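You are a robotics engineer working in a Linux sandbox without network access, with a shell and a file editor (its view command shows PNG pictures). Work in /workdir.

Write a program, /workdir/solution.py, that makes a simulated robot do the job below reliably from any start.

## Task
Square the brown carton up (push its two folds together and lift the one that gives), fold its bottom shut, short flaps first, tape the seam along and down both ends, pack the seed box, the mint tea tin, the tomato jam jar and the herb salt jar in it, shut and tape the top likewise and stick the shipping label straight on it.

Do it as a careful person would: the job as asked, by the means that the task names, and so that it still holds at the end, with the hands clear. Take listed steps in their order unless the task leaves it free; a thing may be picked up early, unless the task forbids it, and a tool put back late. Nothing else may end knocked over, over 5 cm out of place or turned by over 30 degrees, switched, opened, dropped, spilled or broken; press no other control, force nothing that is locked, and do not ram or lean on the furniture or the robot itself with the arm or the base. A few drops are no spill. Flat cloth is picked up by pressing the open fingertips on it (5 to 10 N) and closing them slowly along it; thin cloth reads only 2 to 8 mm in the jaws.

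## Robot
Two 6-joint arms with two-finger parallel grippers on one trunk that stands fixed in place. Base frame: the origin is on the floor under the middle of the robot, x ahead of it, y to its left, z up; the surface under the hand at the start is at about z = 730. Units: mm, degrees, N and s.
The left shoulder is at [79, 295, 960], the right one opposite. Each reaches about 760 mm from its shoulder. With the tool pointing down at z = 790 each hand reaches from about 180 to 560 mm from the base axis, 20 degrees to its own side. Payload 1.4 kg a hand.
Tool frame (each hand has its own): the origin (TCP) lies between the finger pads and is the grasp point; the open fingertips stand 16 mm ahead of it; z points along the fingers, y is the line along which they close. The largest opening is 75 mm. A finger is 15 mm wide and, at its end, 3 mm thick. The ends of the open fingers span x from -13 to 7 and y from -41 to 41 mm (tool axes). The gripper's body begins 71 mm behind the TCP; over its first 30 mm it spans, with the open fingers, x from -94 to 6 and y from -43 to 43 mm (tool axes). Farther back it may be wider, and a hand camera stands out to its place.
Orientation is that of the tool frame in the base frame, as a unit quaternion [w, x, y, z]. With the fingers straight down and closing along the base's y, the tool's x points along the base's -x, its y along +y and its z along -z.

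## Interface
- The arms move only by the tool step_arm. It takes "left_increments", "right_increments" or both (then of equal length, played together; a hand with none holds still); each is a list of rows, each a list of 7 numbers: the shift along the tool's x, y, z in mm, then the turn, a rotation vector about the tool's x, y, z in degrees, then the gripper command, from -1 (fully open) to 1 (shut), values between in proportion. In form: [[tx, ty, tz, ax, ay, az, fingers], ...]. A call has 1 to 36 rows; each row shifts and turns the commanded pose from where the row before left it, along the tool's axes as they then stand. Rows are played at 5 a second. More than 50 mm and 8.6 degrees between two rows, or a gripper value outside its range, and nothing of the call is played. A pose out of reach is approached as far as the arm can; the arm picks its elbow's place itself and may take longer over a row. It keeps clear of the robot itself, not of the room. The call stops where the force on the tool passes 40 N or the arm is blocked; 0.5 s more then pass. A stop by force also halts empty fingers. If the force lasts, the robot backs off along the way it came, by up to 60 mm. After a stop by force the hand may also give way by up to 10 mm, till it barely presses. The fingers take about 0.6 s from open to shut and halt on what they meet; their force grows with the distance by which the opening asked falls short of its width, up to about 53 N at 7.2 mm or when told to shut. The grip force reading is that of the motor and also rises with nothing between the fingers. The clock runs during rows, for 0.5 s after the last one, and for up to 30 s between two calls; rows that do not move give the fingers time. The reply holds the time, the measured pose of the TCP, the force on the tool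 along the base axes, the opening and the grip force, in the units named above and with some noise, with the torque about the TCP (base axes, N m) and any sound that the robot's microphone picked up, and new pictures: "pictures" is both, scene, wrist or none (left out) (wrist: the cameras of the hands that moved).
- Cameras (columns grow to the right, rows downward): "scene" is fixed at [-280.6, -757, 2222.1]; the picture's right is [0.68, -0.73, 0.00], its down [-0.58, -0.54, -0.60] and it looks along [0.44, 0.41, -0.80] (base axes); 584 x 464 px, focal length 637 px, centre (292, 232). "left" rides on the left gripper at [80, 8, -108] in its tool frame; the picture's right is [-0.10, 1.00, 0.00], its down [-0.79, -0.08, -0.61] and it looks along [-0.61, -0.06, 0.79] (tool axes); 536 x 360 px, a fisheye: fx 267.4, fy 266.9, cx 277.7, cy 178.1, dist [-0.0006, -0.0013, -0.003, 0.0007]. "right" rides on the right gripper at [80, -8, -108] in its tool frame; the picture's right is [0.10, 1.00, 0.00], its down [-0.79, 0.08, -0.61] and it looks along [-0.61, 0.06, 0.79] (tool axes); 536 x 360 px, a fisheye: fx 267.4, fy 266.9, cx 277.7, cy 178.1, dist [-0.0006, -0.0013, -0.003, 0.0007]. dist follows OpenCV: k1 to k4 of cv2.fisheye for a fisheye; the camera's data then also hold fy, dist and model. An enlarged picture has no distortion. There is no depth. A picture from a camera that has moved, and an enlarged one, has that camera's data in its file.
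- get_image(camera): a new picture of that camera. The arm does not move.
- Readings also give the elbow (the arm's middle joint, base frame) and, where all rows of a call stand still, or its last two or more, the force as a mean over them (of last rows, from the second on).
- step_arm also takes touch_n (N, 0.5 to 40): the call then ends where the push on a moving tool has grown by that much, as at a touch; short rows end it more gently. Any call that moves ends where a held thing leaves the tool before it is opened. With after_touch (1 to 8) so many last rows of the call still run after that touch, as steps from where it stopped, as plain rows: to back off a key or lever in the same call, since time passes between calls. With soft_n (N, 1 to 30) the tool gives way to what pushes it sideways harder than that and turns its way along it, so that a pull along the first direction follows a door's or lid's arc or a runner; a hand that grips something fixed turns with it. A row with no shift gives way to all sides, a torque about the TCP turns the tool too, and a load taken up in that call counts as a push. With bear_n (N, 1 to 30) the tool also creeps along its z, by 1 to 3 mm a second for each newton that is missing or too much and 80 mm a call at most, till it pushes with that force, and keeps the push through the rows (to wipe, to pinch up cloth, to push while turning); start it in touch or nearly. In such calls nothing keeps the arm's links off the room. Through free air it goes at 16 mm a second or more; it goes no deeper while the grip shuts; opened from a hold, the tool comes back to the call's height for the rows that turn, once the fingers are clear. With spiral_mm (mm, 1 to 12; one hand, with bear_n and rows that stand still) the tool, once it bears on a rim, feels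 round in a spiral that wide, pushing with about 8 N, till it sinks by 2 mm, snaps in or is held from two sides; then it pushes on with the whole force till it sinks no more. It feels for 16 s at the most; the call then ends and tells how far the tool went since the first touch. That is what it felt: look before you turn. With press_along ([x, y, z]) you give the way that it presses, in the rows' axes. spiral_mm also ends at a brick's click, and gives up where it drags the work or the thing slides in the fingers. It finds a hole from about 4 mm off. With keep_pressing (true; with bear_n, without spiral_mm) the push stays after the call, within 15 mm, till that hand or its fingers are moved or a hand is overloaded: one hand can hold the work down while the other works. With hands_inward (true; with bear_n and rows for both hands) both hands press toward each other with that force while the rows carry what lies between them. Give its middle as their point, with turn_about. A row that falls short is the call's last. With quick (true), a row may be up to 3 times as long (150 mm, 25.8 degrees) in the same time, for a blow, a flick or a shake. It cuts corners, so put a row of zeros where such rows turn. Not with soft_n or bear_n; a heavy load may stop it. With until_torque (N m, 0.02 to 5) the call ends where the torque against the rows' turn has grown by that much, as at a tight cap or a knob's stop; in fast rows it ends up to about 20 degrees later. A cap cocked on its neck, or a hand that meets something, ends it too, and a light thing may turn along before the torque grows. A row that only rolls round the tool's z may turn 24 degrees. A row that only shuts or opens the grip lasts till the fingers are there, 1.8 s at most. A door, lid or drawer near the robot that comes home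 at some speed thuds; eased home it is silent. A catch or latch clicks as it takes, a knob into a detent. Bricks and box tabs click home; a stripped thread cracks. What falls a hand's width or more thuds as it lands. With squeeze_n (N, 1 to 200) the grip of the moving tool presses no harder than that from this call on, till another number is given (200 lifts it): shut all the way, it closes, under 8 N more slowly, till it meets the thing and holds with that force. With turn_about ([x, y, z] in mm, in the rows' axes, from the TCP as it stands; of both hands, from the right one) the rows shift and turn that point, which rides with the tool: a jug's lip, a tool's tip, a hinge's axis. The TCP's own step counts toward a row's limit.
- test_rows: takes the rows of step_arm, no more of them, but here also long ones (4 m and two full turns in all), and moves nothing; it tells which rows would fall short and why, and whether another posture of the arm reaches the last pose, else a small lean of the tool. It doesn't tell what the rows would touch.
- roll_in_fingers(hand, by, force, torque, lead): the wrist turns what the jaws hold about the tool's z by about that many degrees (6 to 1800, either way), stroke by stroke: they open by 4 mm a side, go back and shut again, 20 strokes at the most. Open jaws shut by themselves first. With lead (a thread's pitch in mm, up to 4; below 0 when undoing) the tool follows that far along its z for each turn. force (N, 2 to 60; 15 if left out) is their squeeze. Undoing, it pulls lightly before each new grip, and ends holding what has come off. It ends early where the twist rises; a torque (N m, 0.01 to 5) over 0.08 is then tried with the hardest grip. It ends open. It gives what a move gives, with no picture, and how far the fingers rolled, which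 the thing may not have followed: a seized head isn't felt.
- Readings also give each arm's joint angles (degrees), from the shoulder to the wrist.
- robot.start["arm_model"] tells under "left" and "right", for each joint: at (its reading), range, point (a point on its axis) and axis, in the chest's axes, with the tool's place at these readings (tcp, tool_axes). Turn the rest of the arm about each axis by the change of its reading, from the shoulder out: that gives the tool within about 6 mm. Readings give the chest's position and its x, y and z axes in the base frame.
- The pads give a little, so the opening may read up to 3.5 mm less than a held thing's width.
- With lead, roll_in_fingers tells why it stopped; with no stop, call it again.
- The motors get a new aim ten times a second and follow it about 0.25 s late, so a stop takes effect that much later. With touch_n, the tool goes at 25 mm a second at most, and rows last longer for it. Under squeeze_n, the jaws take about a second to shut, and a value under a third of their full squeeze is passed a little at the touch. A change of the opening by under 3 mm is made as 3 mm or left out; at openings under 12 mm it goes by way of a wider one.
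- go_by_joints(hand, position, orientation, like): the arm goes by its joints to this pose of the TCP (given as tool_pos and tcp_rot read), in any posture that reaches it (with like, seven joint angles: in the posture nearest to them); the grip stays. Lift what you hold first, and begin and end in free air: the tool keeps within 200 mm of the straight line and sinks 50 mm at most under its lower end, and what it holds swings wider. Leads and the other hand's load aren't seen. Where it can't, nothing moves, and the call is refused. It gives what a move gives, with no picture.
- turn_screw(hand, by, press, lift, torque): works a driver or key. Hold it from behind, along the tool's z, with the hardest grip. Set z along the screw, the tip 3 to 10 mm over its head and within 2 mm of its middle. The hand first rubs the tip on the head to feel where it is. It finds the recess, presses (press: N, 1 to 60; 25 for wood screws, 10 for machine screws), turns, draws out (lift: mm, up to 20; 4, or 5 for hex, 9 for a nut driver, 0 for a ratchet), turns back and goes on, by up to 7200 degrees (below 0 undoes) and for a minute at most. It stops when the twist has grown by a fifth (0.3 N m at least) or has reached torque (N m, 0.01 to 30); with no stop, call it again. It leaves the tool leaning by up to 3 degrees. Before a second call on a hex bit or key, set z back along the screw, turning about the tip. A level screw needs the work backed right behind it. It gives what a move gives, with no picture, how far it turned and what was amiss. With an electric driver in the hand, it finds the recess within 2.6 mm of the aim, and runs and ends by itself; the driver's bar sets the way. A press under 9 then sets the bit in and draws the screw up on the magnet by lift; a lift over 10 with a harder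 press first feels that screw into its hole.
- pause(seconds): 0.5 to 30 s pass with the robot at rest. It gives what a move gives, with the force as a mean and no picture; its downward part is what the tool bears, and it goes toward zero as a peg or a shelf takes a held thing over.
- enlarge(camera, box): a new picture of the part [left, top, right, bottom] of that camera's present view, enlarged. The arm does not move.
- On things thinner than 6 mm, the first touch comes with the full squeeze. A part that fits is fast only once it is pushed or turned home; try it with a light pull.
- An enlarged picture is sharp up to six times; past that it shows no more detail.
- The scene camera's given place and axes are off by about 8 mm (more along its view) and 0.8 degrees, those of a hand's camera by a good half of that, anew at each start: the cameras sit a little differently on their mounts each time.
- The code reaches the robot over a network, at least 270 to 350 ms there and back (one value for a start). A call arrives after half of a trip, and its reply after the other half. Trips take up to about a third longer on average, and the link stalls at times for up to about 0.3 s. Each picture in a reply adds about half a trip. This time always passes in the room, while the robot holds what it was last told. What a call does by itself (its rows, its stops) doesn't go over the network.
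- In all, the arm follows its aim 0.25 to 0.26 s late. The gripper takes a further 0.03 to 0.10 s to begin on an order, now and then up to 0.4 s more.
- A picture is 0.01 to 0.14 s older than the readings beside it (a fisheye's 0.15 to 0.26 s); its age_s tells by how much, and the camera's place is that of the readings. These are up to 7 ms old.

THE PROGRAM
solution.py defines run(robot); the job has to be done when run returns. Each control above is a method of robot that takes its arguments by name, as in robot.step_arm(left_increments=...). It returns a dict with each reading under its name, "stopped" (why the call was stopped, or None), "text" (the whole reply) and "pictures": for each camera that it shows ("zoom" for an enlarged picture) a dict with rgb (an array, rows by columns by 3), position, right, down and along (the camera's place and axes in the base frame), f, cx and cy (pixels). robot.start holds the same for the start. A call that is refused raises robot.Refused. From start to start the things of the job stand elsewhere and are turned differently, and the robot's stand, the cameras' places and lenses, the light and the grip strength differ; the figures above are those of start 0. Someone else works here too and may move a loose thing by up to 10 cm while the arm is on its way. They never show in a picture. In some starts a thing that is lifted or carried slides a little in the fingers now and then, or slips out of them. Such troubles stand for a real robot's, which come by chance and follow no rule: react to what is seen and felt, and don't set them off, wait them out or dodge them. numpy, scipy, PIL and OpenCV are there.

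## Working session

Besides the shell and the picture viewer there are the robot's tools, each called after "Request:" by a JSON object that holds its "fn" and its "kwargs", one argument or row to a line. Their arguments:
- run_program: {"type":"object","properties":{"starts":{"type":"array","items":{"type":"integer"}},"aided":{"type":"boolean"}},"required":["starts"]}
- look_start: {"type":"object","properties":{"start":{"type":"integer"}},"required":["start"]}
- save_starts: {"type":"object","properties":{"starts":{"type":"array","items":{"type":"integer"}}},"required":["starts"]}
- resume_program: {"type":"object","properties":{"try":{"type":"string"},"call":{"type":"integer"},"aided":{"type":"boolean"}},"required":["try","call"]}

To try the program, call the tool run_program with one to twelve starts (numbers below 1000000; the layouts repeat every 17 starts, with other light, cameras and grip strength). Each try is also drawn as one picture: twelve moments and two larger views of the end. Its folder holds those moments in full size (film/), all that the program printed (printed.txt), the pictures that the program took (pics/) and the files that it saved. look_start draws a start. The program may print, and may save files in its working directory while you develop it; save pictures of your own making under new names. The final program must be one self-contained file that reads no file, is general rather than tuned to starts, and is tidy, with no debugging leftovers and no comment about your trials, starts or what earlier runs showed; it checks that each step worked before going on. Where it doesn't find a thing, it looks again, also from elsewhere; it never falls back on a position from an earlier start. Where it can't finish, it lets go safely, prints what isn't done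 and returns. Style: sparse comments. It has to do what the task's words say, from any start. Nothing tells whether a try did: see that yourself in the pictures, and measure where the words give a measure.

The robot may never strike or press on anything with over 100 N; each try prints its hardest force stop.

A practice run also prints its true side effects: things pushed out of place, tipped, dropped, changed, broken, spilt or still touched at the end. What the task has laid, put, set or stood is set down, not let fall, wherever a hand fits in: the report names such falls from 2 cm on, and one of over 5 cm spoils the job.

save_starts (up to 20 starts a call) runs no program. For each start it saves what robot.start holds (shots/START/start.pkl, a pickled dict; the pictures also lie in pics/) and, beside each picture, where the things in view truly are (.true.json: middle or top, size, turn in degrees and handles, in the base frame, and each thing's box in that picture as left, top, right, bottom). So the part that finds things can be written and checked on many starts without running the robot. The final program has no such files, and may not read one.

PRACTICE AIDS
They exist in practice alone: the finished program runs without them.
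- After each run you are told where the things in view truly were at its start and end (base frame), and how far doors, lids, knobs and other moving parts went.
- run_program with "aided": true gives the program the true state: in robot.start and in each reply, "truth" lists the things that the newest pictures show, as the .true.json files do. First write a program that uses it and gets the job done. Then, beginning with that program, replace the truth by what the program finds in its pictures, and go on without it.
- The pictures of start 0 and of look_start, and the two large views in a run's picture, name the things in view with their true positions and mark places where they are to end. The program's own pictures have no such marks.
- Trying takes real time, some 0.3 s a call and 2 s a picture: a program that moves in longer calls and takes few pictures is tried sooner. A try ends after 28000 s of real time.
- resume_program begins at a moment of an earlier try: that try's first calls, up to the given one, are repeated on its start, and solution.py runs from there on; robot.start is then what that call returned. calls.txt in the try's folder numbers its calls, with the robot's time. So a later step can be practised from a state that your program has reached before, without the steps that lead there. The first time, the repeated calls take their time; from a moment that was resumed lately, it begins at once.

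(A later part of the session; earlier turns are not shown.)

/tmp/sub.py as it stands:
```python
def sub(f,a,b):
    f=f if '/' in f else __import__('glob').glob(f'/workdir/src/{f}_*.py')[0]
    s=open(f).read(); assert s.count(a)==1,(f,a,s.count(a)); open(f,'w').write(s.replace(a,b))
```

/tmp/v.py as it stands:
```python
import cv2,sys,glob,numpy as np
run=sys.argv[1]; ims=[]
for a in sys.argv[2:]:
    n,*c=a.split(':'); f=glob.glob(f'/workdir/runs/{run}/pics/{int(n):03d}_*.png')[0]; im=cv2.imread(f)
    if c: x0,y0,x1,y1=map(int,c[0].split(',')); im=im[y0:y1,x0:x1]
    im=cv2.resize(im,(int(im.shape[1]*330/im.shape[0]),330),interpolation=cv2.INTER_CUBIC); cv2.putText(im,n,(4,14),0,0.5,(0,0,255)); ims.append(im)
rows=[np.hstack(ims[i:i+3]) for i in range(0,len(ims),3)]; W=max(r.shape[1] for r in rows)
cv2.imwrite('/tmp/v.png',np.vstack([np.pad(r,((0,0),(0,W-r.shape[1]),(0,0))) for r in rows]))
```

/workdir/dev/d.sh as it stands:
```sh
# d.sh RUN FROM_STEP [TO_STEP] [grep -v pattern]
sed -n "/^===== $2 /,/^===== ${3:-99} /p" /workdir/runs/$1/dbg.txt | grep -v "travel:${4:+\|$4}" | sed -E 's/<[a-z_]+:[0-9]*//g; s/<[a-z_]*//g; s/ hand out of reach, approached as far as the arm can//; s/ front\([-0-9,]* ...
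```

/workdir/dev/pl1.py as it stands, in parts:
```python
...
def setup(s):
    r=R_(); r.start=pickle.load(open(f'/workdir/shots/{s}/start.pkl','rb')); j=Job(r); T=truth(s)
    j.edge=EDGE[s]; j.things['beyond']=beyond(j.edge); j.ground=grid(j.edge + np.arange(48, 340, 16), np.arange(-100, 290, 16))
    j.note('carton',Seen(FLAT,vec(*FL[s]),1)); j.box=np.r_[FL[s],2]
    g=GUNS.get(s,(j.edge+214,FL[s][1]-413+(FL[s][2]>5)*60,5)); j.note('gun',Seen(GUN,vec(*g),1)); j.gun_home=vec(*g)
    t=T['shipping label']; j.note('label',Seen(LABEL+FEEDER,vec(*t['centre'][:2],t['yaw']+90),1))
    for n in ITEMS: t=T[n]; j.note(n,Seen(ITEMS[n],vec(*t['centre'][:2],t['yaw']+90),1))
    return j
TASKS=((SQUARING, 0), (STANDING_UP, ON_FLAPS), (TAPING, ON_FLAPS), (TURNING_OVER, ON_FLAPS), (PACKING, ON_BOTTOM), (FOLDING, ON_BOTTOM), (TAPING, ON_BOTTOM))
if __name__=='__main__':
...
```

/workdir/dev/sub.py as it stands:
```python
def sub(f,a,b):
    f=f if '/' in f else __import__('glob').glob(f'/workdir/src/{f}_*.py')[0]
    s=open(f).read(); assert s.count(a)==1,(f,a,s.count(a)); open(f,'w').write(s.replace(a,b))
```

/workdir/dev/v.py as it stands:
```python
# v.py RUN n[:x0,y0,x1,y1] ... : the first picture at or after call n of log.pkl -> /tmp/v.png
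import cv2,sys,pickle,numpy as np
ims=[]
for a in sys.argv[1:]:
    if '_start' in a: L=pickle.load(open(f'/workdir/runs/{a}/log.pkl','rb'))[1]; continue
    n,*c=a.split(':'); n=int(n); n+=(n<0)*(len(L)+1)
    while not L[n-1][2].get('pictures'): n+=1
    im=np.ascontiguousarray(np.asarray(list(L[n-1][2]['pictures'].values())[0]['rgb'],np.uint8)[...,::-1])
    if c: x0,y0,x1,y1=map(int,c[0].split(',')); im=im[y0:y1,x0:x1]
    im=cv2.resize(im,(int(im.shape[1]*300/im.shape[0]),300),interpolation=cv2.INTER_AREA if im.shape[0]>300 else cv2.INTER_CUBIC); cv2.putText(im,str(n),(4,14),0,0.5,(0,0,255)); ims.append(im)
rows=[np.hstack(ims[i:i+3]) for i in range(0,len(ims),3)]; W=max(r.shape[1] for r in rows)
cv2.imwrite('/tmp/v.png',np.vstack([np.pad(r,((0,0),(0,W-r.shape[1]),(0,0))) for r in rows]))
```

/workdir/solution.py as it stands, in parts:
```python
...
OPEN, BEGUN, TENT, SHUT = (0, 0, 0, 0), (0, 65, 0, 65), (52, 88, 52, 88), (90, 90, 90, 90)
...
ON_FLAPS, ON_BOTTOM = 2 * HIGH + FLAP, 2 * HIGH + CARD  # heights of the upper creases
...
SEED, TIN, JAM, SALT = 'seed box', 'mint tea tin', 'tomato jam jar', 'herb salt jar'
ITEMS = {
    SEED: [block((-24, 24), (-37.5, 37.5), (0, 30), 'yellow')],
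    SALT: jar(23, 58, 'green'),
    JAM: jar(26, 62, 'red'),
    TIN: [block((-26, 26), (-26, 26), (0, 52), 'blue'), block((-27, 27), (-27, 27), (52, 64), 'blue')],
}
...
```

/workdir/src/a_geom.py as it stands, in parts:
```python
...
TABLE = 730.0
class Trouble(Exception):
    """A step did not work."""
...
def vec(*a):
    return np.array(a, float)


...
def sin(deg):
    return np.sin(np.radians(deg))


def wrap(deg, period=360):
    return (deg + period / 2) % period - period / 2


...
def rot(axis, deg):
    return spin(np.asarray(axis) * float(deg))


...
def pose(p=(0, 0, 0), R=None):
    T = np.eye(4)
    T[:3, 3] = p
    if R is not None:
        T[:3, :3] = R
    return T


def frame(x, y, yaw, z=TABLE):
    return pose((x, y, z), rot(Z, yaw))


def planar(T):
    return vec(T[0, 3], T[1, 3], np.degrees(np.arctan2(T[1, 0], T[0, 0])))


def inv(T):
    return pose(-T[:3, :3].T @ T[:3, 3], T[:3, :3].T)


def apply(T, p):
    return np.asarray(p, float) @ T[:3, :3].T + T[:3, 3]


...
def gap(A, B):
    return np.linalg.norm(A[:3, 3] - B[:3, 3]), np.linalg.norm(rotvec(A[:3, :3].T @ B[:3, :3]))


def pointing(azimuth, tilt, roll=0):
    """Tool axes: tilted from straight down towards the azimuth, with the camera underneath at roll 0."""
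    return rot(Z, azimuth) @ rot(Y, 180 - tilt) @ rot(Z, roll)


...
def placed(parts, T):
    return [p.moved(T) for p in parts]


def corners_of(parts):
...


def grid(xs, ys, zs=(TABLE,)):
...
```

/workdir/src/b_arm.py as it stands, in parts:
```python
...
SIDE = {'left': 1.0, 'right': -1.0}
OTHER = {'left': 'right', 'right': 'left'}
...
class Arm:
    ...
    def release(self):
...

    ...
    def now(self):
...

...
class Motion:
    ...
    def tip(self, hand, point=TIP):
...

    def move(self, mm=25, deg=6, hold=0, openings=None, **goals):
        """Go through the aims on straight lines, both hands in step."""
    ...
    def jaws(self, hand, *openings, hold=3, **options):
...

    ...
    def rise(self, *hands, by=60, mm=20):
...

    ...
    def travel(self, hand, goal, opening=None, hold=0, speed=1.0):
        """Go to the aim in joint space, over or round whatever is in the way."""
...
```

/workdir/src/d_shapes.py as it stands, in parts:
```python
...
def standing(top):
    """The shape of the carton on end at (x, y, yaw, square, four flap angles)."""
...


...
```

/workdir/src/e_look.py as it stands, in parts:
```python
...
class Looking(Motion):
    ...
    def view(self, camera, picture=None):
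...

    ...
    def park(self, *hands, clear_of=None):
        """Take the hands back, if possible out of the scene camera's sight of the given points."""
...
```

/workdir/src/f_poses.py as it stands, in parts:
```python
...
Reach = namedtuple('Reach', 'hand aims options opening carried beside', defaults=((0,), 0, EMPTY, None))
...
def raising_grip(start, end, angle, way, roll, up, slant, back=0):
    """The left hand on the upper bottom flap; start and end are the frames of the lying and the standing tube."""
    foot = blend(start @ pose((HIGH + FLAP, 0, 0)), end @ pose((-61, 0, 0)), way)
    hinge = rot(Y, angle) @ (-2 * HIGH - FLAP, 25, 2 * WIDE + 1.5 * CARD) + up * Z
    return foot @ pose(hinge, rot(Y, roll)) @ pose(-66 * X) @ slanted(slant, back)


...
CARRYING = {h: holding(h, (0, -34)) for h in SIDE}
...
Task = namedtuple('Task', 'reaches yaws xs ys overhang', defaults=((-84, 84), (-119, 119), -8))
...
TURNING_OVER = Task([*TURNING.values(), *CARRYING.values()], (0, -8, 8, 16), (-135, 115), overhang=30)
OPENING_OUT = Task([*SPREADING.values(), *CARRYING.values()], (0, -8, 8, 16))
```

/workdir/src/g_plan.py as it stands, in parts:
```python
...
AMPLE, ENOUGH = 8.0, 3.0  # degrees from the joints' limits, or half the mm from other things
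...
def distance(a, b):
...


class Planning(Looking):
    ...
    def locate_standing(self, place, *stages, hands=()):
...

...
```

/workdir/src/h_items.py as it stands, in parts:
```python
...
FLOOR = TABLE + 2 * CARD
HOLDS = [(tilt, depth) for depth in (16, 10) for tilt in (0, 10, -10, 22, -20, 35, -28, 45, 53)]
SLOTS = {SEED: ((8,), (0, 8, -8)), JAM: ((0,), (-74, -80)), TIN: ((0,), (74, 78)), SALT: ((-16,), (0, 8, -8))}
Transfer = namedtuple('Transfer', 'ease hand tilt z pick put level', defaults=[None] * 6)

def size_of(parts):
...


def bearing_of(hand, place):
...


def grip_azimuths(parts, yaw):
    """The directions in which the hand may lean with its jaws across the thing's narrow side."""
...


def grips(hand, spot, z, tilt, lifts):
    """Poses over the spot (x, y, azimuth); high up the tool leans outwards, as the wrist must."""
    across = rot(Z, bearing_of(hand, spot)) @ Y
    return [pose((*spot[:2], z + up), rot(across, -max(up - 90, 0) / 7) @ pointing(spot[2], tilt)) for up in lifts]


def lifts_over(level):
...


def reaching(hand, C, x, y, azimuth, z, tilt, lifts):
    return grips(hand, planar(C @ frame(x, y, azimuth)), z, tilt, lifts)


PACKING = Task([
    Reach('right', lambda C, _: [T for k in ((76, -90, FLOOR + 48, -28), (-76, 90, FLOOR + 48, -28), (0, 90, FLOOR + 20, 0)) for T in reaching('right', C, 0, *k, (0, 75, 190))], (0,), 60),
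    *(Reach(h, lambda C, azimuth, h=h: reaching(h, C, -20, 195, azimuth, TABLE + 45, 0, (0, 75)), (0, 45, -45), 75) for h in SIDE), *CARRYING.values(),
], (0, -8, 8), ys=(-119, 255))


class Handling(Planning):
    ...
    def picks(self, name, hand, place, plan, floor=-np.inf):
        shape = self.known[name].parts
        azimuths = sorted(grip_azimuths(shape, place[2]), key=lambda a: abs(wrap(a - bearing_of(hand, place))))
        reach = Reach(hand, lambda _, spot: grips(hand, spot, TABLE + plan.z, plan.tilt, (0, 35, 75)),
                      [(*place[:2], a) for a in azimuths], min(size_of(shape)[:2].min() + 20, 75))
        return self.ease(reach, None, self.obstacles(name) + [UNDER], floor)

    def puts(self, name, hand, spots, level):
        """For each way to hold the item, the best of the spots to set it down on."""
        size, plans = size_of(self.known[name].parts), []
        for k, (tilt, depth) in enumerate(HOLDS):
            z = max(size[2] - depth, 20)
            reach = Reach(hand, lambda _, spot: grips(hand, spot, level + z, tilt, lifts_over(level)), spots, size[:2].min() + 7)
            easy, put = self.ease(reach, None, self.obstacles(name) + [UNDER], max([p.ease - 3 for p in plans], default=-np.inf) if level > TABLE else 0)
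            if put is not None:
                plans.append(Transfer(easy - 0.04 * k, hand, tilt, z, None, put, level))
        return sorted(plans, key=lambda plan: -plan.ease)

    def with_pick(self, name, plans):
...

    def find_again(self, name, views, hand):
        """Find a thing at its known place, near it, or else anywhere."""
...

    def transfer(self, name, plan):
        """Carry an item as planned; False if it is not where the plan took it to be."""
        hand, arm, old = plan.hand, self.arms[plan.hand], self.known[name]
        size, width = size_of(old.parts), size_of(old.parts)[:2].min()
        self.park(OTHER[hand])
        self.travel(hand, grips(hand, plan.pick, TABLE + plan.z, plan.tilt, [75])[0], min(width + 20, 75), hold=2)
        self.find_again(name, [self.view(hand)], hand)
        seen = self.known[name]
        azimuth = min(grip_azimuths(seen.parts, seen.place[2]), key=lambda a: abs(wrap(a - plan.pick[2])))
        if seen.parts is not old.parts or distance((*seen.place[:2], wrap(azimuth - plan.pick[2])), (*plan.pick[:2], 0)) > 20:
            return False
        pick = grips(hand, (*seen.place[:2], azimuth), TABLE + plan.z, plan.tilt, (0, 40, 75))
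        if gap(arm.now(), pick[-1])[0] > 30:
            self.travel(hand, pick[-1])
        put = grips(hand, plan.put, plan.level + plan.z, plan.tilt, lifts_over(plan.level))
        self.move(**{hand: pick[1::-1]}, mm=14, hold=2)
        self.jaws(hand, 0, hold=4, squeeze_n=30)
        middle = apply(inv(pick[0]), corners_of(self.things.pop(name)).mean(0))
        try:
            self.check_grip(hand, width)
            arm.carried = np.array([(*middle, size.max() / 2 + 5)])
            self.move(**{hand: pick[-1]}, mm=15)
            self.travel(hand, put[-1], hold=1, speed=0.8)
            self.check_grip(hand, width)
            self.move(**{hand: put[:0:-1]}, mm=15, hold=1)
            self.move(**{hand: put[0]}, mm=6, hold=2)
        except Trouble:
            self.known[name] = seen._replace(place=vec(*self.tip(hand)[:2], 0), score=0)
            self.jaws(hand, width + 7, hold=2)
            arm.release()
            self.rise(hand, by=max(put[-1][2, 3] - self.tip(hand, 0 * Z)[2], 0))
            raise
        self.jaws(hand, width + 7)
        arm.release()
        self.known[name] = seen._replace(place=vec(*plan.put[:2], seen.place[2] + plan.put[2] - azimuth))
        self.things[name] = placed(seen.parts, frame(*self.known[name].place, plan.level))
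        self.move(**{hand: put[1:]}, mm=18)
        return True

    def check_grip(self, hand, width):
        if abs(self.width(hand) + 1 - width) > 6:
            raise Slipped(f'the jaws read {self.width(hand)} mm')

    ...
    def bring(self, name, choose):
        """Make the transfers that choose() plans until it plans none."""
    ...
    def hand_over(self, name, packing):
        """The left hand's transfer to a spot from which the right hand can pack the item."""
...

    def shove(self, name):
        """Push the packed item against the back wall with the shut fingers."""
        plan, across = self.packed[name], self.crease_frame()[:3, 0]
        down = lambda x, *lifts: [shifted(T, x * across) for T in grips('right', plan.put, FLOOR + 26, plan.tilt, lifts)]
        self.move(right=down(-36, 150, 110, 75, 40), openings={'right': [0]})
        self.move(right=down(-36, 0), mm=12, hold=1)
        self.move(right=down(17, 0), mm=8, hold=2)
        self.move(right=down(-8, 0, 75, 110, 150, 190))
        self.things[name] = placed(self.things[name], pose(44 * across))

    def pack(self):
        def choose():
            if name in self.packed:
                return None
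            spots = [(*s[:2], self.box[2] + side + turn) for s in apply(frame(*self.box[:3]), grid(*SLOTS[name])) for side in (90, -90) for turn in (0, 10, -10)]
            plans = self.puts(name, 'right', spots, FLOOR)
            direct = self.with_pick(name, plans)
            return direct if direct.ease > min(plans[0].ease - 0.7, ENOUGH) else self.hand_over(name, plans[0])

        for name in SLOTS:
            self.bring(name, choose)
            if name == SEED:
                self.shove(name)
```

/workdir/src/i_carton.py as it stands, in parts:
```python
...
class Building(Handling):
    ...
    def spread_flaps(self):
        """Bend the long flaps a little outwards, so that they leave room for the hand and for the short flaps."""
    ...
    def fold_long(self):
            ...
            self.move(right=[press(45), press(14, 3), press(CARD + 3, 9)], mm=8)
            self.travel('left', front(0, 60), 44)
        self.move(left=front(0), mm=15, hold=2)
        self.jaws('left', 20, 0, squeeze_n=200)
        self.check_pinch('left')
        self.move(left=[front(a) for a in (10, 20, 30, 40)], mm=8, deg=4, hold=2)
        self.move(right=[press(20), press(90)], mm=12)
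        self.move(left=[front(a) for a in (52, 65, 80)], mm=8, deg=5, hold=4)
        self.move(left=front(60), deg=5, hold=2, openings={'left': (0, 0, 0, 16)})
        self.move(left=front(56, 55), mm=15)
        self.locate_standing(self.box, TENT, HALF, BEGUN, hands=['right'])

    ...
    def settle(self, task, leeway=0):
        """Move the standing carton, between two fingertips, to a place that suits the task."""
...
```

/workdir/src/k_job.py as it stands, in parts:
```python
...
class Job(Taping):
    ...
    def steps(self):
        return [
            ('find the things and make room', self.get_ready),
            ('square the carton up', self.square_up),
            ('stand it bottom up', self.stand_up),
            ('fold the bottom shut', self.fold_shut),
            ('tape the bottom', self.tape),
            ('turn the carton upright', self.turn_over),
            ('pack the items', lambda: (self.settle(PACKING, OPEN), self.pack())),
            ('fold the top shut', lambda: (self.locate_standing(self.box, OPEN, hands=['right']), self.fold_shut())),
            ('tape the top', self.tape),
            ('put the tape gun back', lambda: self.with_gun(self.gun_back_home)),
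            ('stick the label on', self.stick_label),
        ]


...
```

```bash
cd /workdir; python3 - <<'E'
exec(open('/tmp/sub.py').read())
sub('f',"end @ pose((-61, 0, 0)), way)","end @ pose((-71, 0, 0)), way)")
sub('i',"""        self.move(left=front(60), deg=5, hold=2, openings={'left': (0, 0, 0, 16)})
        self.move(left=front(56, 55), mm=15)""","""        self.move(left=front(49), deg=5, hold=3, openings={'left': (0, 0, 0, 0, 0, 22)})
        self.move(left=front(49, 55), mm=15)""")
sub('h',"""HOLDS = [(tilt, depth) for depth in (16, 10) for tilt in (0, 10, -10, 22, -20, 35, -28, 45, 53)]
SLOTS = {SEED: ((8,), (0, 8, -8)), JAM: ((0,), (-74, -80)), TIN: ((0,), (74, 78)), SALT: ((-16,), (0, 8, -8))}
""","""HOLDS = [(tilt, depth) for depth in (14, 8, 3) for tilt in (0, 10, -10, 22, -18, 35, -26, 45, 53)]

# Where the items go in the carton, and by how much they may lean outwards as they are set down on an edge.
SLOTS = {SEED: ((46,), (0, 5), (20, 24)), JAM: ((0, 10), (-72, -78), (0, 8, 14)), TIN: ((0, 10), (74, 78), (0, 8, 14)), SALT: ((-14,), (0, 6, -6), (0, 6))}
""")
sub('h','''def grips(hand, spot, z, tilt, lifts):
    """Poses over the spot (x, y, azimuth); high up the tool leans outwards, as the wrist must."""
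    across = rot(Z, bearing_of(hand, spot)) @ Y
    return [pose((*spot[:2], z + up), rot(across, -max(up - 90, 0) / 7) @ pointing(spot[2], tilt)) for up in lifts]
''','''def grips(hand, spot, z, tilt, lifts, level=TABLE):
    """Poses over the spot (x, y, azimuth, lean); high up the tool leans outwards, as the wrist must."""
    bearing, lean = bearing_of(hand, spot), sum(spot[3:])
    side = np.sign(sin(bearing - spot[2]))
    T = frame(*spot[:3], level) @ pose(-25 * side * Y, rot(X, side * lean)) @ pose((0, 25 * side, z), pointing(0, tilt))
    return [pose(T[:3, 3] + up * Z, rot(rot(Z, bearing) @ Y, min(lean - max(up - 90, 0) / 7, 0)) @ T[:3, :3]) for up in lifts]
''')
sub('h','''def reaching(hand, C, x, y, azimuth, z, tilt, lifts):
    return grips(hand, planar(C @ frame(x, y, azimuth)), z, tilt, lifts)


PACKING = Task([
    Reach('right', lambda C, _: [T for k in ((76, -90, FLOOR + 48, -28), (-76, 90, FLOOR + 48, -28), (0, 90, FLOOR + 20, 0)) for T in reaching('right', C, 0, *k, (0, 75, 190))], (0,), 60),
    *(Reach(h, lambda C, azimuth, h=h: reaching(h, C, -20, 195, azimuth, TABLE + 45, 0, (0, 75)), (0, 45, -45), 75) for h in SIDE), *CARRYING.values(),
], (0, -8, 8), ys=(-119, 255))
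''','''def reaching(hand, C, x, y, azimuth, lean, *grip):
    return grips(hand, (*planar(C @ frame(x, y, azimuth)), lean), *grip)


PACKING = Task([
    Reach('right', lambda C, _: [T for k in ((5, 76, -90, 8, 58, -18), (5, -76, 90, 8, 58, -18), (46, 0, 90, 20, 27, 0)) for T in reaching('right', C, *k, (0, 75, 190), FLOOR)], (0,), 60),
    *(Reach(h, lambda C, azimuth, h=h: reaching(h, C, -20, 195, azimuth, 0, 45, 0, (0, 75)), (0, 45, -45), 75) for h in SIDE), *CARRYING.values(),
], (0, -8, 8), ys=(-119, 255))
''')
sub('h',"grips(hand, spot, TABLE + plan.z, plan.tilt, (0, 35, 75))","grips(hand, spot, plan.z, plan.tilt, (0, 35, 75))")
sub('h',"grips(hand, spot, level + z, tilt, lifts_over(level))","grips(hand, spot, z, tilt, lifts_over(level), level)")
sub('h',"z = max(size[2] - depth, 20)","z = max(size[2] - depth, 22)")
s=open('src/h_items.py').read()
a,b=s.index('    def transfer(self'),s.index('    def check_grip(')
s=s[:a]+'''    def transfer(self, name, plan):
        """Carry an item as planned; False if it is not where the plan took it to be."""
        hand, arm, old = plan.hand, self.arms[plan.hand], self.known[name]
        size, width = size_of(old.parts), size_of(old.parts)[:2].min()
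        self.park(OTHER[hand])
        self.travel(hand, grips(hand, plan.pick, plan.z, plan.tilt, [75])[0], min(width + 20, 75), hold=2)
        self.find_again(name, [self.view(hand)], hand)
        seen = self.known[name]
        azimuth = min(grip_azimuths(seen.parts, seen.place[2]), key=lambda a: abs(wrap(a - plan.pick[2])))
        if seen.parts is not old.parts or distance((*seen.place[:2], wrap(azimuth - plan.pick[2])), (*plan.pick[:2], 0)) > 20:
            return False
        pick = grips(hand, (*seen.place[:2], azimuth), plan.z, plan.tilt, (0, 20, 45, 75))
        put = grips(hand, plan.put, plan.z, plan.tilt, lifts_over(plan.level), plan.level)
        if gap(arm.now(), pick[-1])[0] > 30:
            self.travel(hand, pick[-1])
        self.known[name] = seen._replace(score=0)
        self.move(**{hand: pick[2::-1]}, mm=14, hold=2)
        self.jaws(hand, 0, hold=4, squeeze_n=35)
        arm.carried = np.array([(*apply(inv(pick[0]), corners_of(self.things.pop(name)).mean(0)), size.max() / 2 + 5)])
        try:
            self.check_grip(hand, width)
            self.move(**{hand: pick[-1]}, mm=15)
            self.set_down(hand, put, width)
        except Slipped:
            self.known[name] = seen._replace(place=vec(*self.tip(hand)[:2], 0), score=0)
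            self.let_loose(hand, width, put[-1])
            raise
        except Trouble:
            self.move(**{hand: [T for T in put if T[2, 3] > self.tip(hand, 0 * Z)[2]] or arm.now()}, mm=15)
            self.set_down(hand, pick, width)
            self.let_loose(hand, width, *pick[1:])
            raise
        self.known[name] = seen._replace(place=vec(*plan.put[:2], seen.place[2] + plan.put[2] - azimuth))
        self.things[name] = placed(seen.parts, frame(*self.known[name].place, plan.level))
        self.let_loose(hand, width, *put[1:])
        return True

    def set_down(self, hand, poses, width):
        self.travel(hand, poses[-1], hold=1, speed=0.8)
        self.check_grip(hand, width)
        self.move(**{hand: poses[:0:-1]}, mm=15, hold=1)
        self.move(**{hand: poses[0]}, mm=6, hold=2)
        if self.tip(hand, 0 * Z)[2] > poses[0][2, 3] + 12:
            raise Trouble('the hand does not get down')

    def let_loose(self, hand, width, *way_up):
        self.jaws(hand, min(width + 9, 75))
        self.arms[hand].release()
        if len(way_up) > 1:
            self.move(**{hand: list(way_up)}, mm=18)
        else:
            self.rise(hand, by=np.clip(way_up[0][2, 3] - self.tip(hand, 0 * Z)[2], 0, 150))

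'''+s[b:]
a,b=s.index('    def shove(self'),len(s)
s=s[:a]+'''    def pack(self):
        def plan():
            xs, ys, leans = SLOTS[name]
            spots = [(*s[:2], self.box[2] + side + turn, lean) for lean in leans for turn in (0, 8, -8) for side in (90, -90) for s in apply(frame(*self.box[:3]), grid(xs, ys))]
            plans = self.puts(name, 'right', spots, FLOOR)
            direct = self.with_pick(name, plans)
            return direct if direct.ease > min(plans[0].ease - 0.7, ENOUGH) else self.hand_over(name, plans[0])

        def choose():
            if name in self.packed:
                return None
            before, chosen = self.box, plan()
            if chosen.level == FLOOR and distance(self.locate_standing(before), before) > 3:
                return plan()
            return chosen

        for name in SLOTS:
            self.bring(name, choose)


'''
open('src/h_items.py','w').write(s)
sub('k',"('pack the items', lambda: (self.settle(PACKING, OPEN), self.pack())),","('pack the items', lambda: (self.spread_flaps(), self.settle(PACKING), self.pack())),")
sub('g',"(TURNING_OVER, ON_FLAPS), (PACKING","(TURNING_OVER, ON_FLAPS), (OPENING_OUT, ON_BOTTOM), (PACKING")
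E
sed -i 's/(TURNING_OVER, ON_FLAPS), (PACKING/(TURNING_OVER, ON_FLAPS), (OPENING_OUT, ON_BOTTOM), (PACKING/' /tmp/pl1.py
cat > /tmp/p3.py <<'E'
__name__='y'
exec(open('/tmp/pl1.py').read())
j=setup(5); j.top=ON_BOTTOM; j.things={}
for box in ((410,-165,8),(470,-165,8),(425,-105,8),(380,-195,8),(425,-225,8)):
  j.box=np.r_[box,90,-4,0,-4,0]; j.things={'carton':standing(j.top)(j.box)}; print(box)
  for name in SLOTS:
    t=time.time(); xs, ys, leans = SLOTS[name]
    spots = [(*s[:2], j.box[2] + side + turn, lean) for lean in leans for turn in (0, 8, -8) for side in (90, -90) for s in apply(frame(*j.box[:3]), grid(xs, ys))]
    P=j.puts(name,'right',spots,FLOOR); p=P[0]
    print('  ',name[:4],*['%.1f t%d z%d %s az%d l%d |'%(p.ease,p.tilt,p.z,apply(inv(frame(*box)),(*p.put[:2],0))[:2],p.put[2]-box[2],p.put[3]) for p in P[:2]],'%.0fs'%(time.time()-t),flush=True)
    j.things[name]=placed(ITEMS[name],frame(*p.put[:2],box[2],FLOOR))
E
python3 /tmp/p3.py
```

```text
(410, -165, 8)
   seed 4.4 t0 z27 [46.  5.] az90 l24 | 4.2 t-10 z27 [46.  5.] az-90 l24 | 2s
   toma 7.0 t-26 z59 [ 10. -72.] az98 l8 | 7.0 t53 z59 [ 10. -72.] az-82 l8 | 4s
   mint 6.9 t-26 z61 [10. 74.] az-98 l8 | 6.1 t-10 z61 [10. 78.] az-90 l8 | 4s
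   herb 4.5 t0 z55 [-14.   6.] az90 l0 | 4.2 t-10 z55 [-14.   6.] az-90 l0 | 2s
(470, -165, 8)
   seed 4.4 t0 z27 [46.  5.] az90 l24 | 4.2 t-10 z27 [46.  5.] az-90 l24 | 2s
   toma 7.0 t-26 z59 [ 10. -72.] az98 l8 | 7.0 t53 z59 [ 10. -72.] az-82 l8 | 5s
   mint 6.9 t-26 z61 [10. 74.] az-98 l8 | 6.1 t-10 z61 [10. 78.] az-90 l8 | 3s
   herb 4.5 t0 z55 [-14.   6.] az90 l0 | 4.2 t-10 z55 [-14.   6.] az-90 l0 | 2s
(425, -105, 8)
   seed 4.4 t0 z27 [46.  5.] az90 l24 | 4.2 t-10 z27 [46.  5.] az-90 l24 | 1s
   toma 6.3 t-10 z59 [ 10. -78.] az98 l8 | 6.2 t-26 z59 [ 10. -78.] az98 l8 | 4s
   mint 7.4 t-26 z56 [10. 74.] az-82 l14 | 7.0 t-26 z61 [10. 74.] az-90 l8 | 3s
   herb 4.5 t0 z55 [-14.   6.] az90 l0 | 4.2 t-10 z55 [-14.   6.] az-90 l0 | 2s
(380, -195, 8)
   seed 4.4 t0 z27 [46.  5.] az90 l24 | 4.2 t-10 z27 [46.  5.] az-90 l24 | 1s
   toma 7.0 t-26 z59 [ 10. -72.] az98 l8 | 7.0 t53 z59 [ 10. -72.] az-82 l8 | 4s
   mint 6.9 t-26 z61 [10. 74.] az-98 l8 | 6.1 t-10 z61 [10. 78.] az-90 l8 | 4s
   herb 4.5 t0 z55 [-14.   6.] az90 l0 | 4.0 t-10 z44 [-14.   6.] az-82 l6 | 2s
(425, -225, 8)
   seed 4.4 t0 z27 [46.  5.] az90 l24 | 4.2 t-10 z27 [46.  5.] az-90 l24 | 1s
   toma 7.2 t53 z54 [ 10. -72.] az-82 l8 | 7.0 t-26 z59 [ 10. -72.] az98 l8 | 3s
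   mint 6.9 t-26 z61 [10. 74.] az-98 l8 | 6.1 t-10 z61 [10. 78.] az-90 l8 | 3s
   herb 4.5 t0 z55 [-14.   6.] az90 l0 | 4.0 t-10 z44 [-14.  -6.] az82 l6 | 2s
```

```bash
cd /workdir; python3 - <<'E'
exec(open('/tmp/sub.py').read())
sub('h',"Transfer(easy - 0.04 * k, hand","Transfer(min(easy, 5.5) - 0.04 * k, hand")
E
python3 dev/v.py 063_start13 263 265 280 295 297 299; W=150 sh dev/d.sh 063_start13 4 5 'fit \|hold_sides\|option' | grep -A1 lay_tape | grep -v '^--' | paste - - | cut -c1-170 | sed 's/  */ /g' | head -30
```

```text
 235 t691 lay_tape:1831 L(391,-91,942) f(0,-1,6) w75 	 236 t694 lay_tape:1832 L(390,-89,912) f(-1,1,20) w39 
 237 t696 lay_tape:1833 R(609,-352,1013) f(0,-1,-2) w22 	 roller (2,-151,-51)
 238 t699 lay_tape:1834 R(594,-332,1011) f(4,-4,-4) w22 heard: rip	 roller (2,-121,-47)
 239 t702 lay_tape:1836 R(579,-312,1068) f(0,0,-7) w22 heard: rip	 roller (-7,-98,9)
 240 t706 lay_tape:1837 R(553,-281,1093) f(3,-1,-4) w22 	 roller (-8,-122,-3)
 241 t712 lay_tape:1838 R(473,-171,1109) f(2,-1,2) w22 heard: rip, rip	 roller (-6,-37,3)
 242 t714 lay_tape:1839 L(396,-94,966) f(-3,3,-1) w40 	 243 t718 lay_tape:1840 L(435,-47,953) f(-0,-1,0) w0 
 244 t720 lay_tape:1841 L(430,-50,916) f(4,0,3) w0 	 245 t722 lay_tape:1842 L(432,-49,913) f(3,-1,11) w0 
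 246 t729 lay_tape:1843 R(325,37,1070) f(0,-2,1) w22 heard: rip, rip, rip, rip, rip	 roller (0,86,8)
 247 t732 lay_tape:1846 R(298,72,1061) f(-1,-3,-5) w22 heard: rip	 roller (-2,129,-1)
 248 t734 lay_tape:1849 R(299,73,1040) f(-3,3,-2) w22 	 roller (-1,123,-15)
 249 t737 lay_tape:1850 R(299,74,1010) f(-3,3,-2) w22 heard: rip, rip	 roller (-0,122,-44)
 250 t739 lay_tape:1852 R(299,73,996) f(-3,4,-2) w22 	 roller (-1,122,-58)
 251 t742 lay_tape:1854 R(323,41,1026) f(-3,7,-5) w22 heard: snap	 roller (1,120,-57)
 252 t746 lay_tape:1857 R(340,14,1147) f(-0,1,-6) w22 	 roller (3,159,41)
 253 t751 lay_tape:1858 R(613,-361,1136) f(-5,2,-6) w22 L(435,-49,985) f(-5,2,-1) w0 	 roller (3,-192,51)
```

View /tmp/v.png

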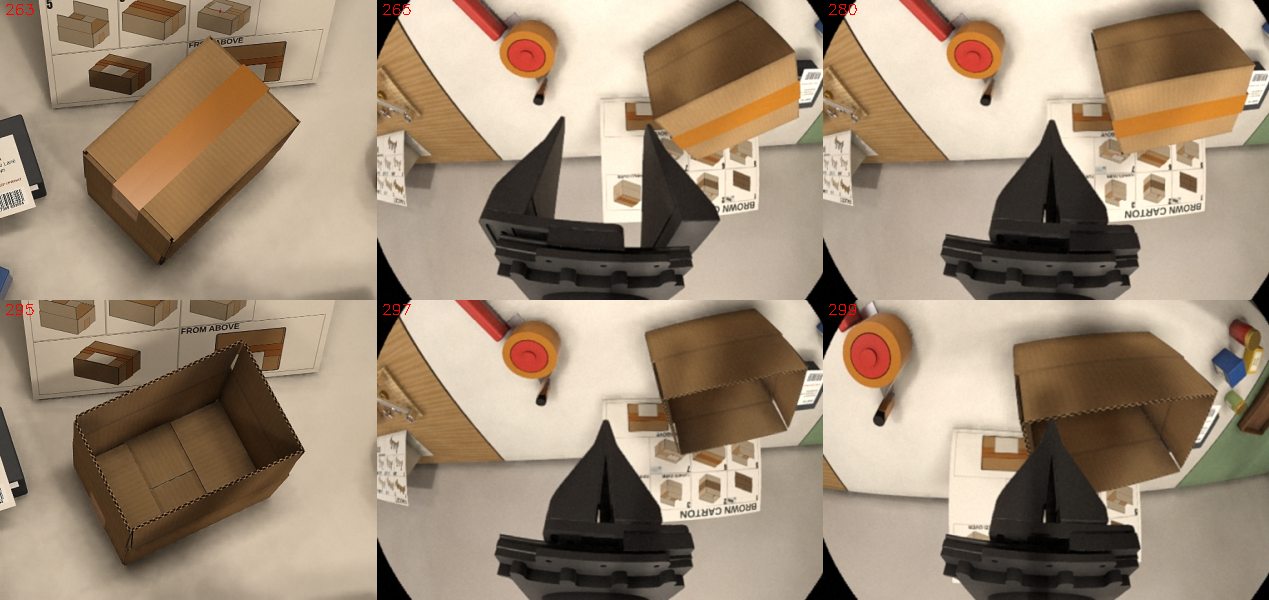

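```bash
cd /workdir; ls runs/047_start4 runs/047_start4/film | tr '\n' ' ' | cut -c1-500; python3 - <<'E'
import cv2,glob,numpy as np
ims=[]
for r in ('047','049','055'):
    f=sorted(glob.glob(f'/workdir/runs/{r}_start4/film/*.png'))[-1]; im=cv2.imread(f); print(f,im.shape); ims.append(cv2.resize(im,(520,390)))
cv2.imwrite('/tmp/v.png',np.hstack(ims))
E
grep -l "left the tool" runs/*/printed.txt runs/*/calls.txt runs/*/dbg.txt 2>/dev/null | tr '\n' ' '
```

```text
runs/047_start4: calls.txt film film.png log.pkl pics printed.txt solution.py  runs/047_start4/film: 00_190s.png 01_203s.png 02_203s.png 03_215s.png 04_229s.png 05_229s.png 06_242s.png 07_242s.png 08_259s.png 09_274s.png 10_274s.png 11_282s.png 
/workdir/runs/047_start4/film/11_282s.png (400, 640, 3)
/workdir/runs/049_start4/film/11_257s.png (400, 640, 3)
/workdir/runs/055_start4/film/11_246s.png (400, 640, 3)
runs/055_start4/printed.txt runs/062_start15/printed.txt runs/062_start4/printed.txt runs/063_start13/printed.txt runs/063_start4/printed.txt runs/062_start15/dbg.txt runs/062_start4/dbg.txt runs/063_start13/dbg.txt runs/063_start4/dbg.txt 
```

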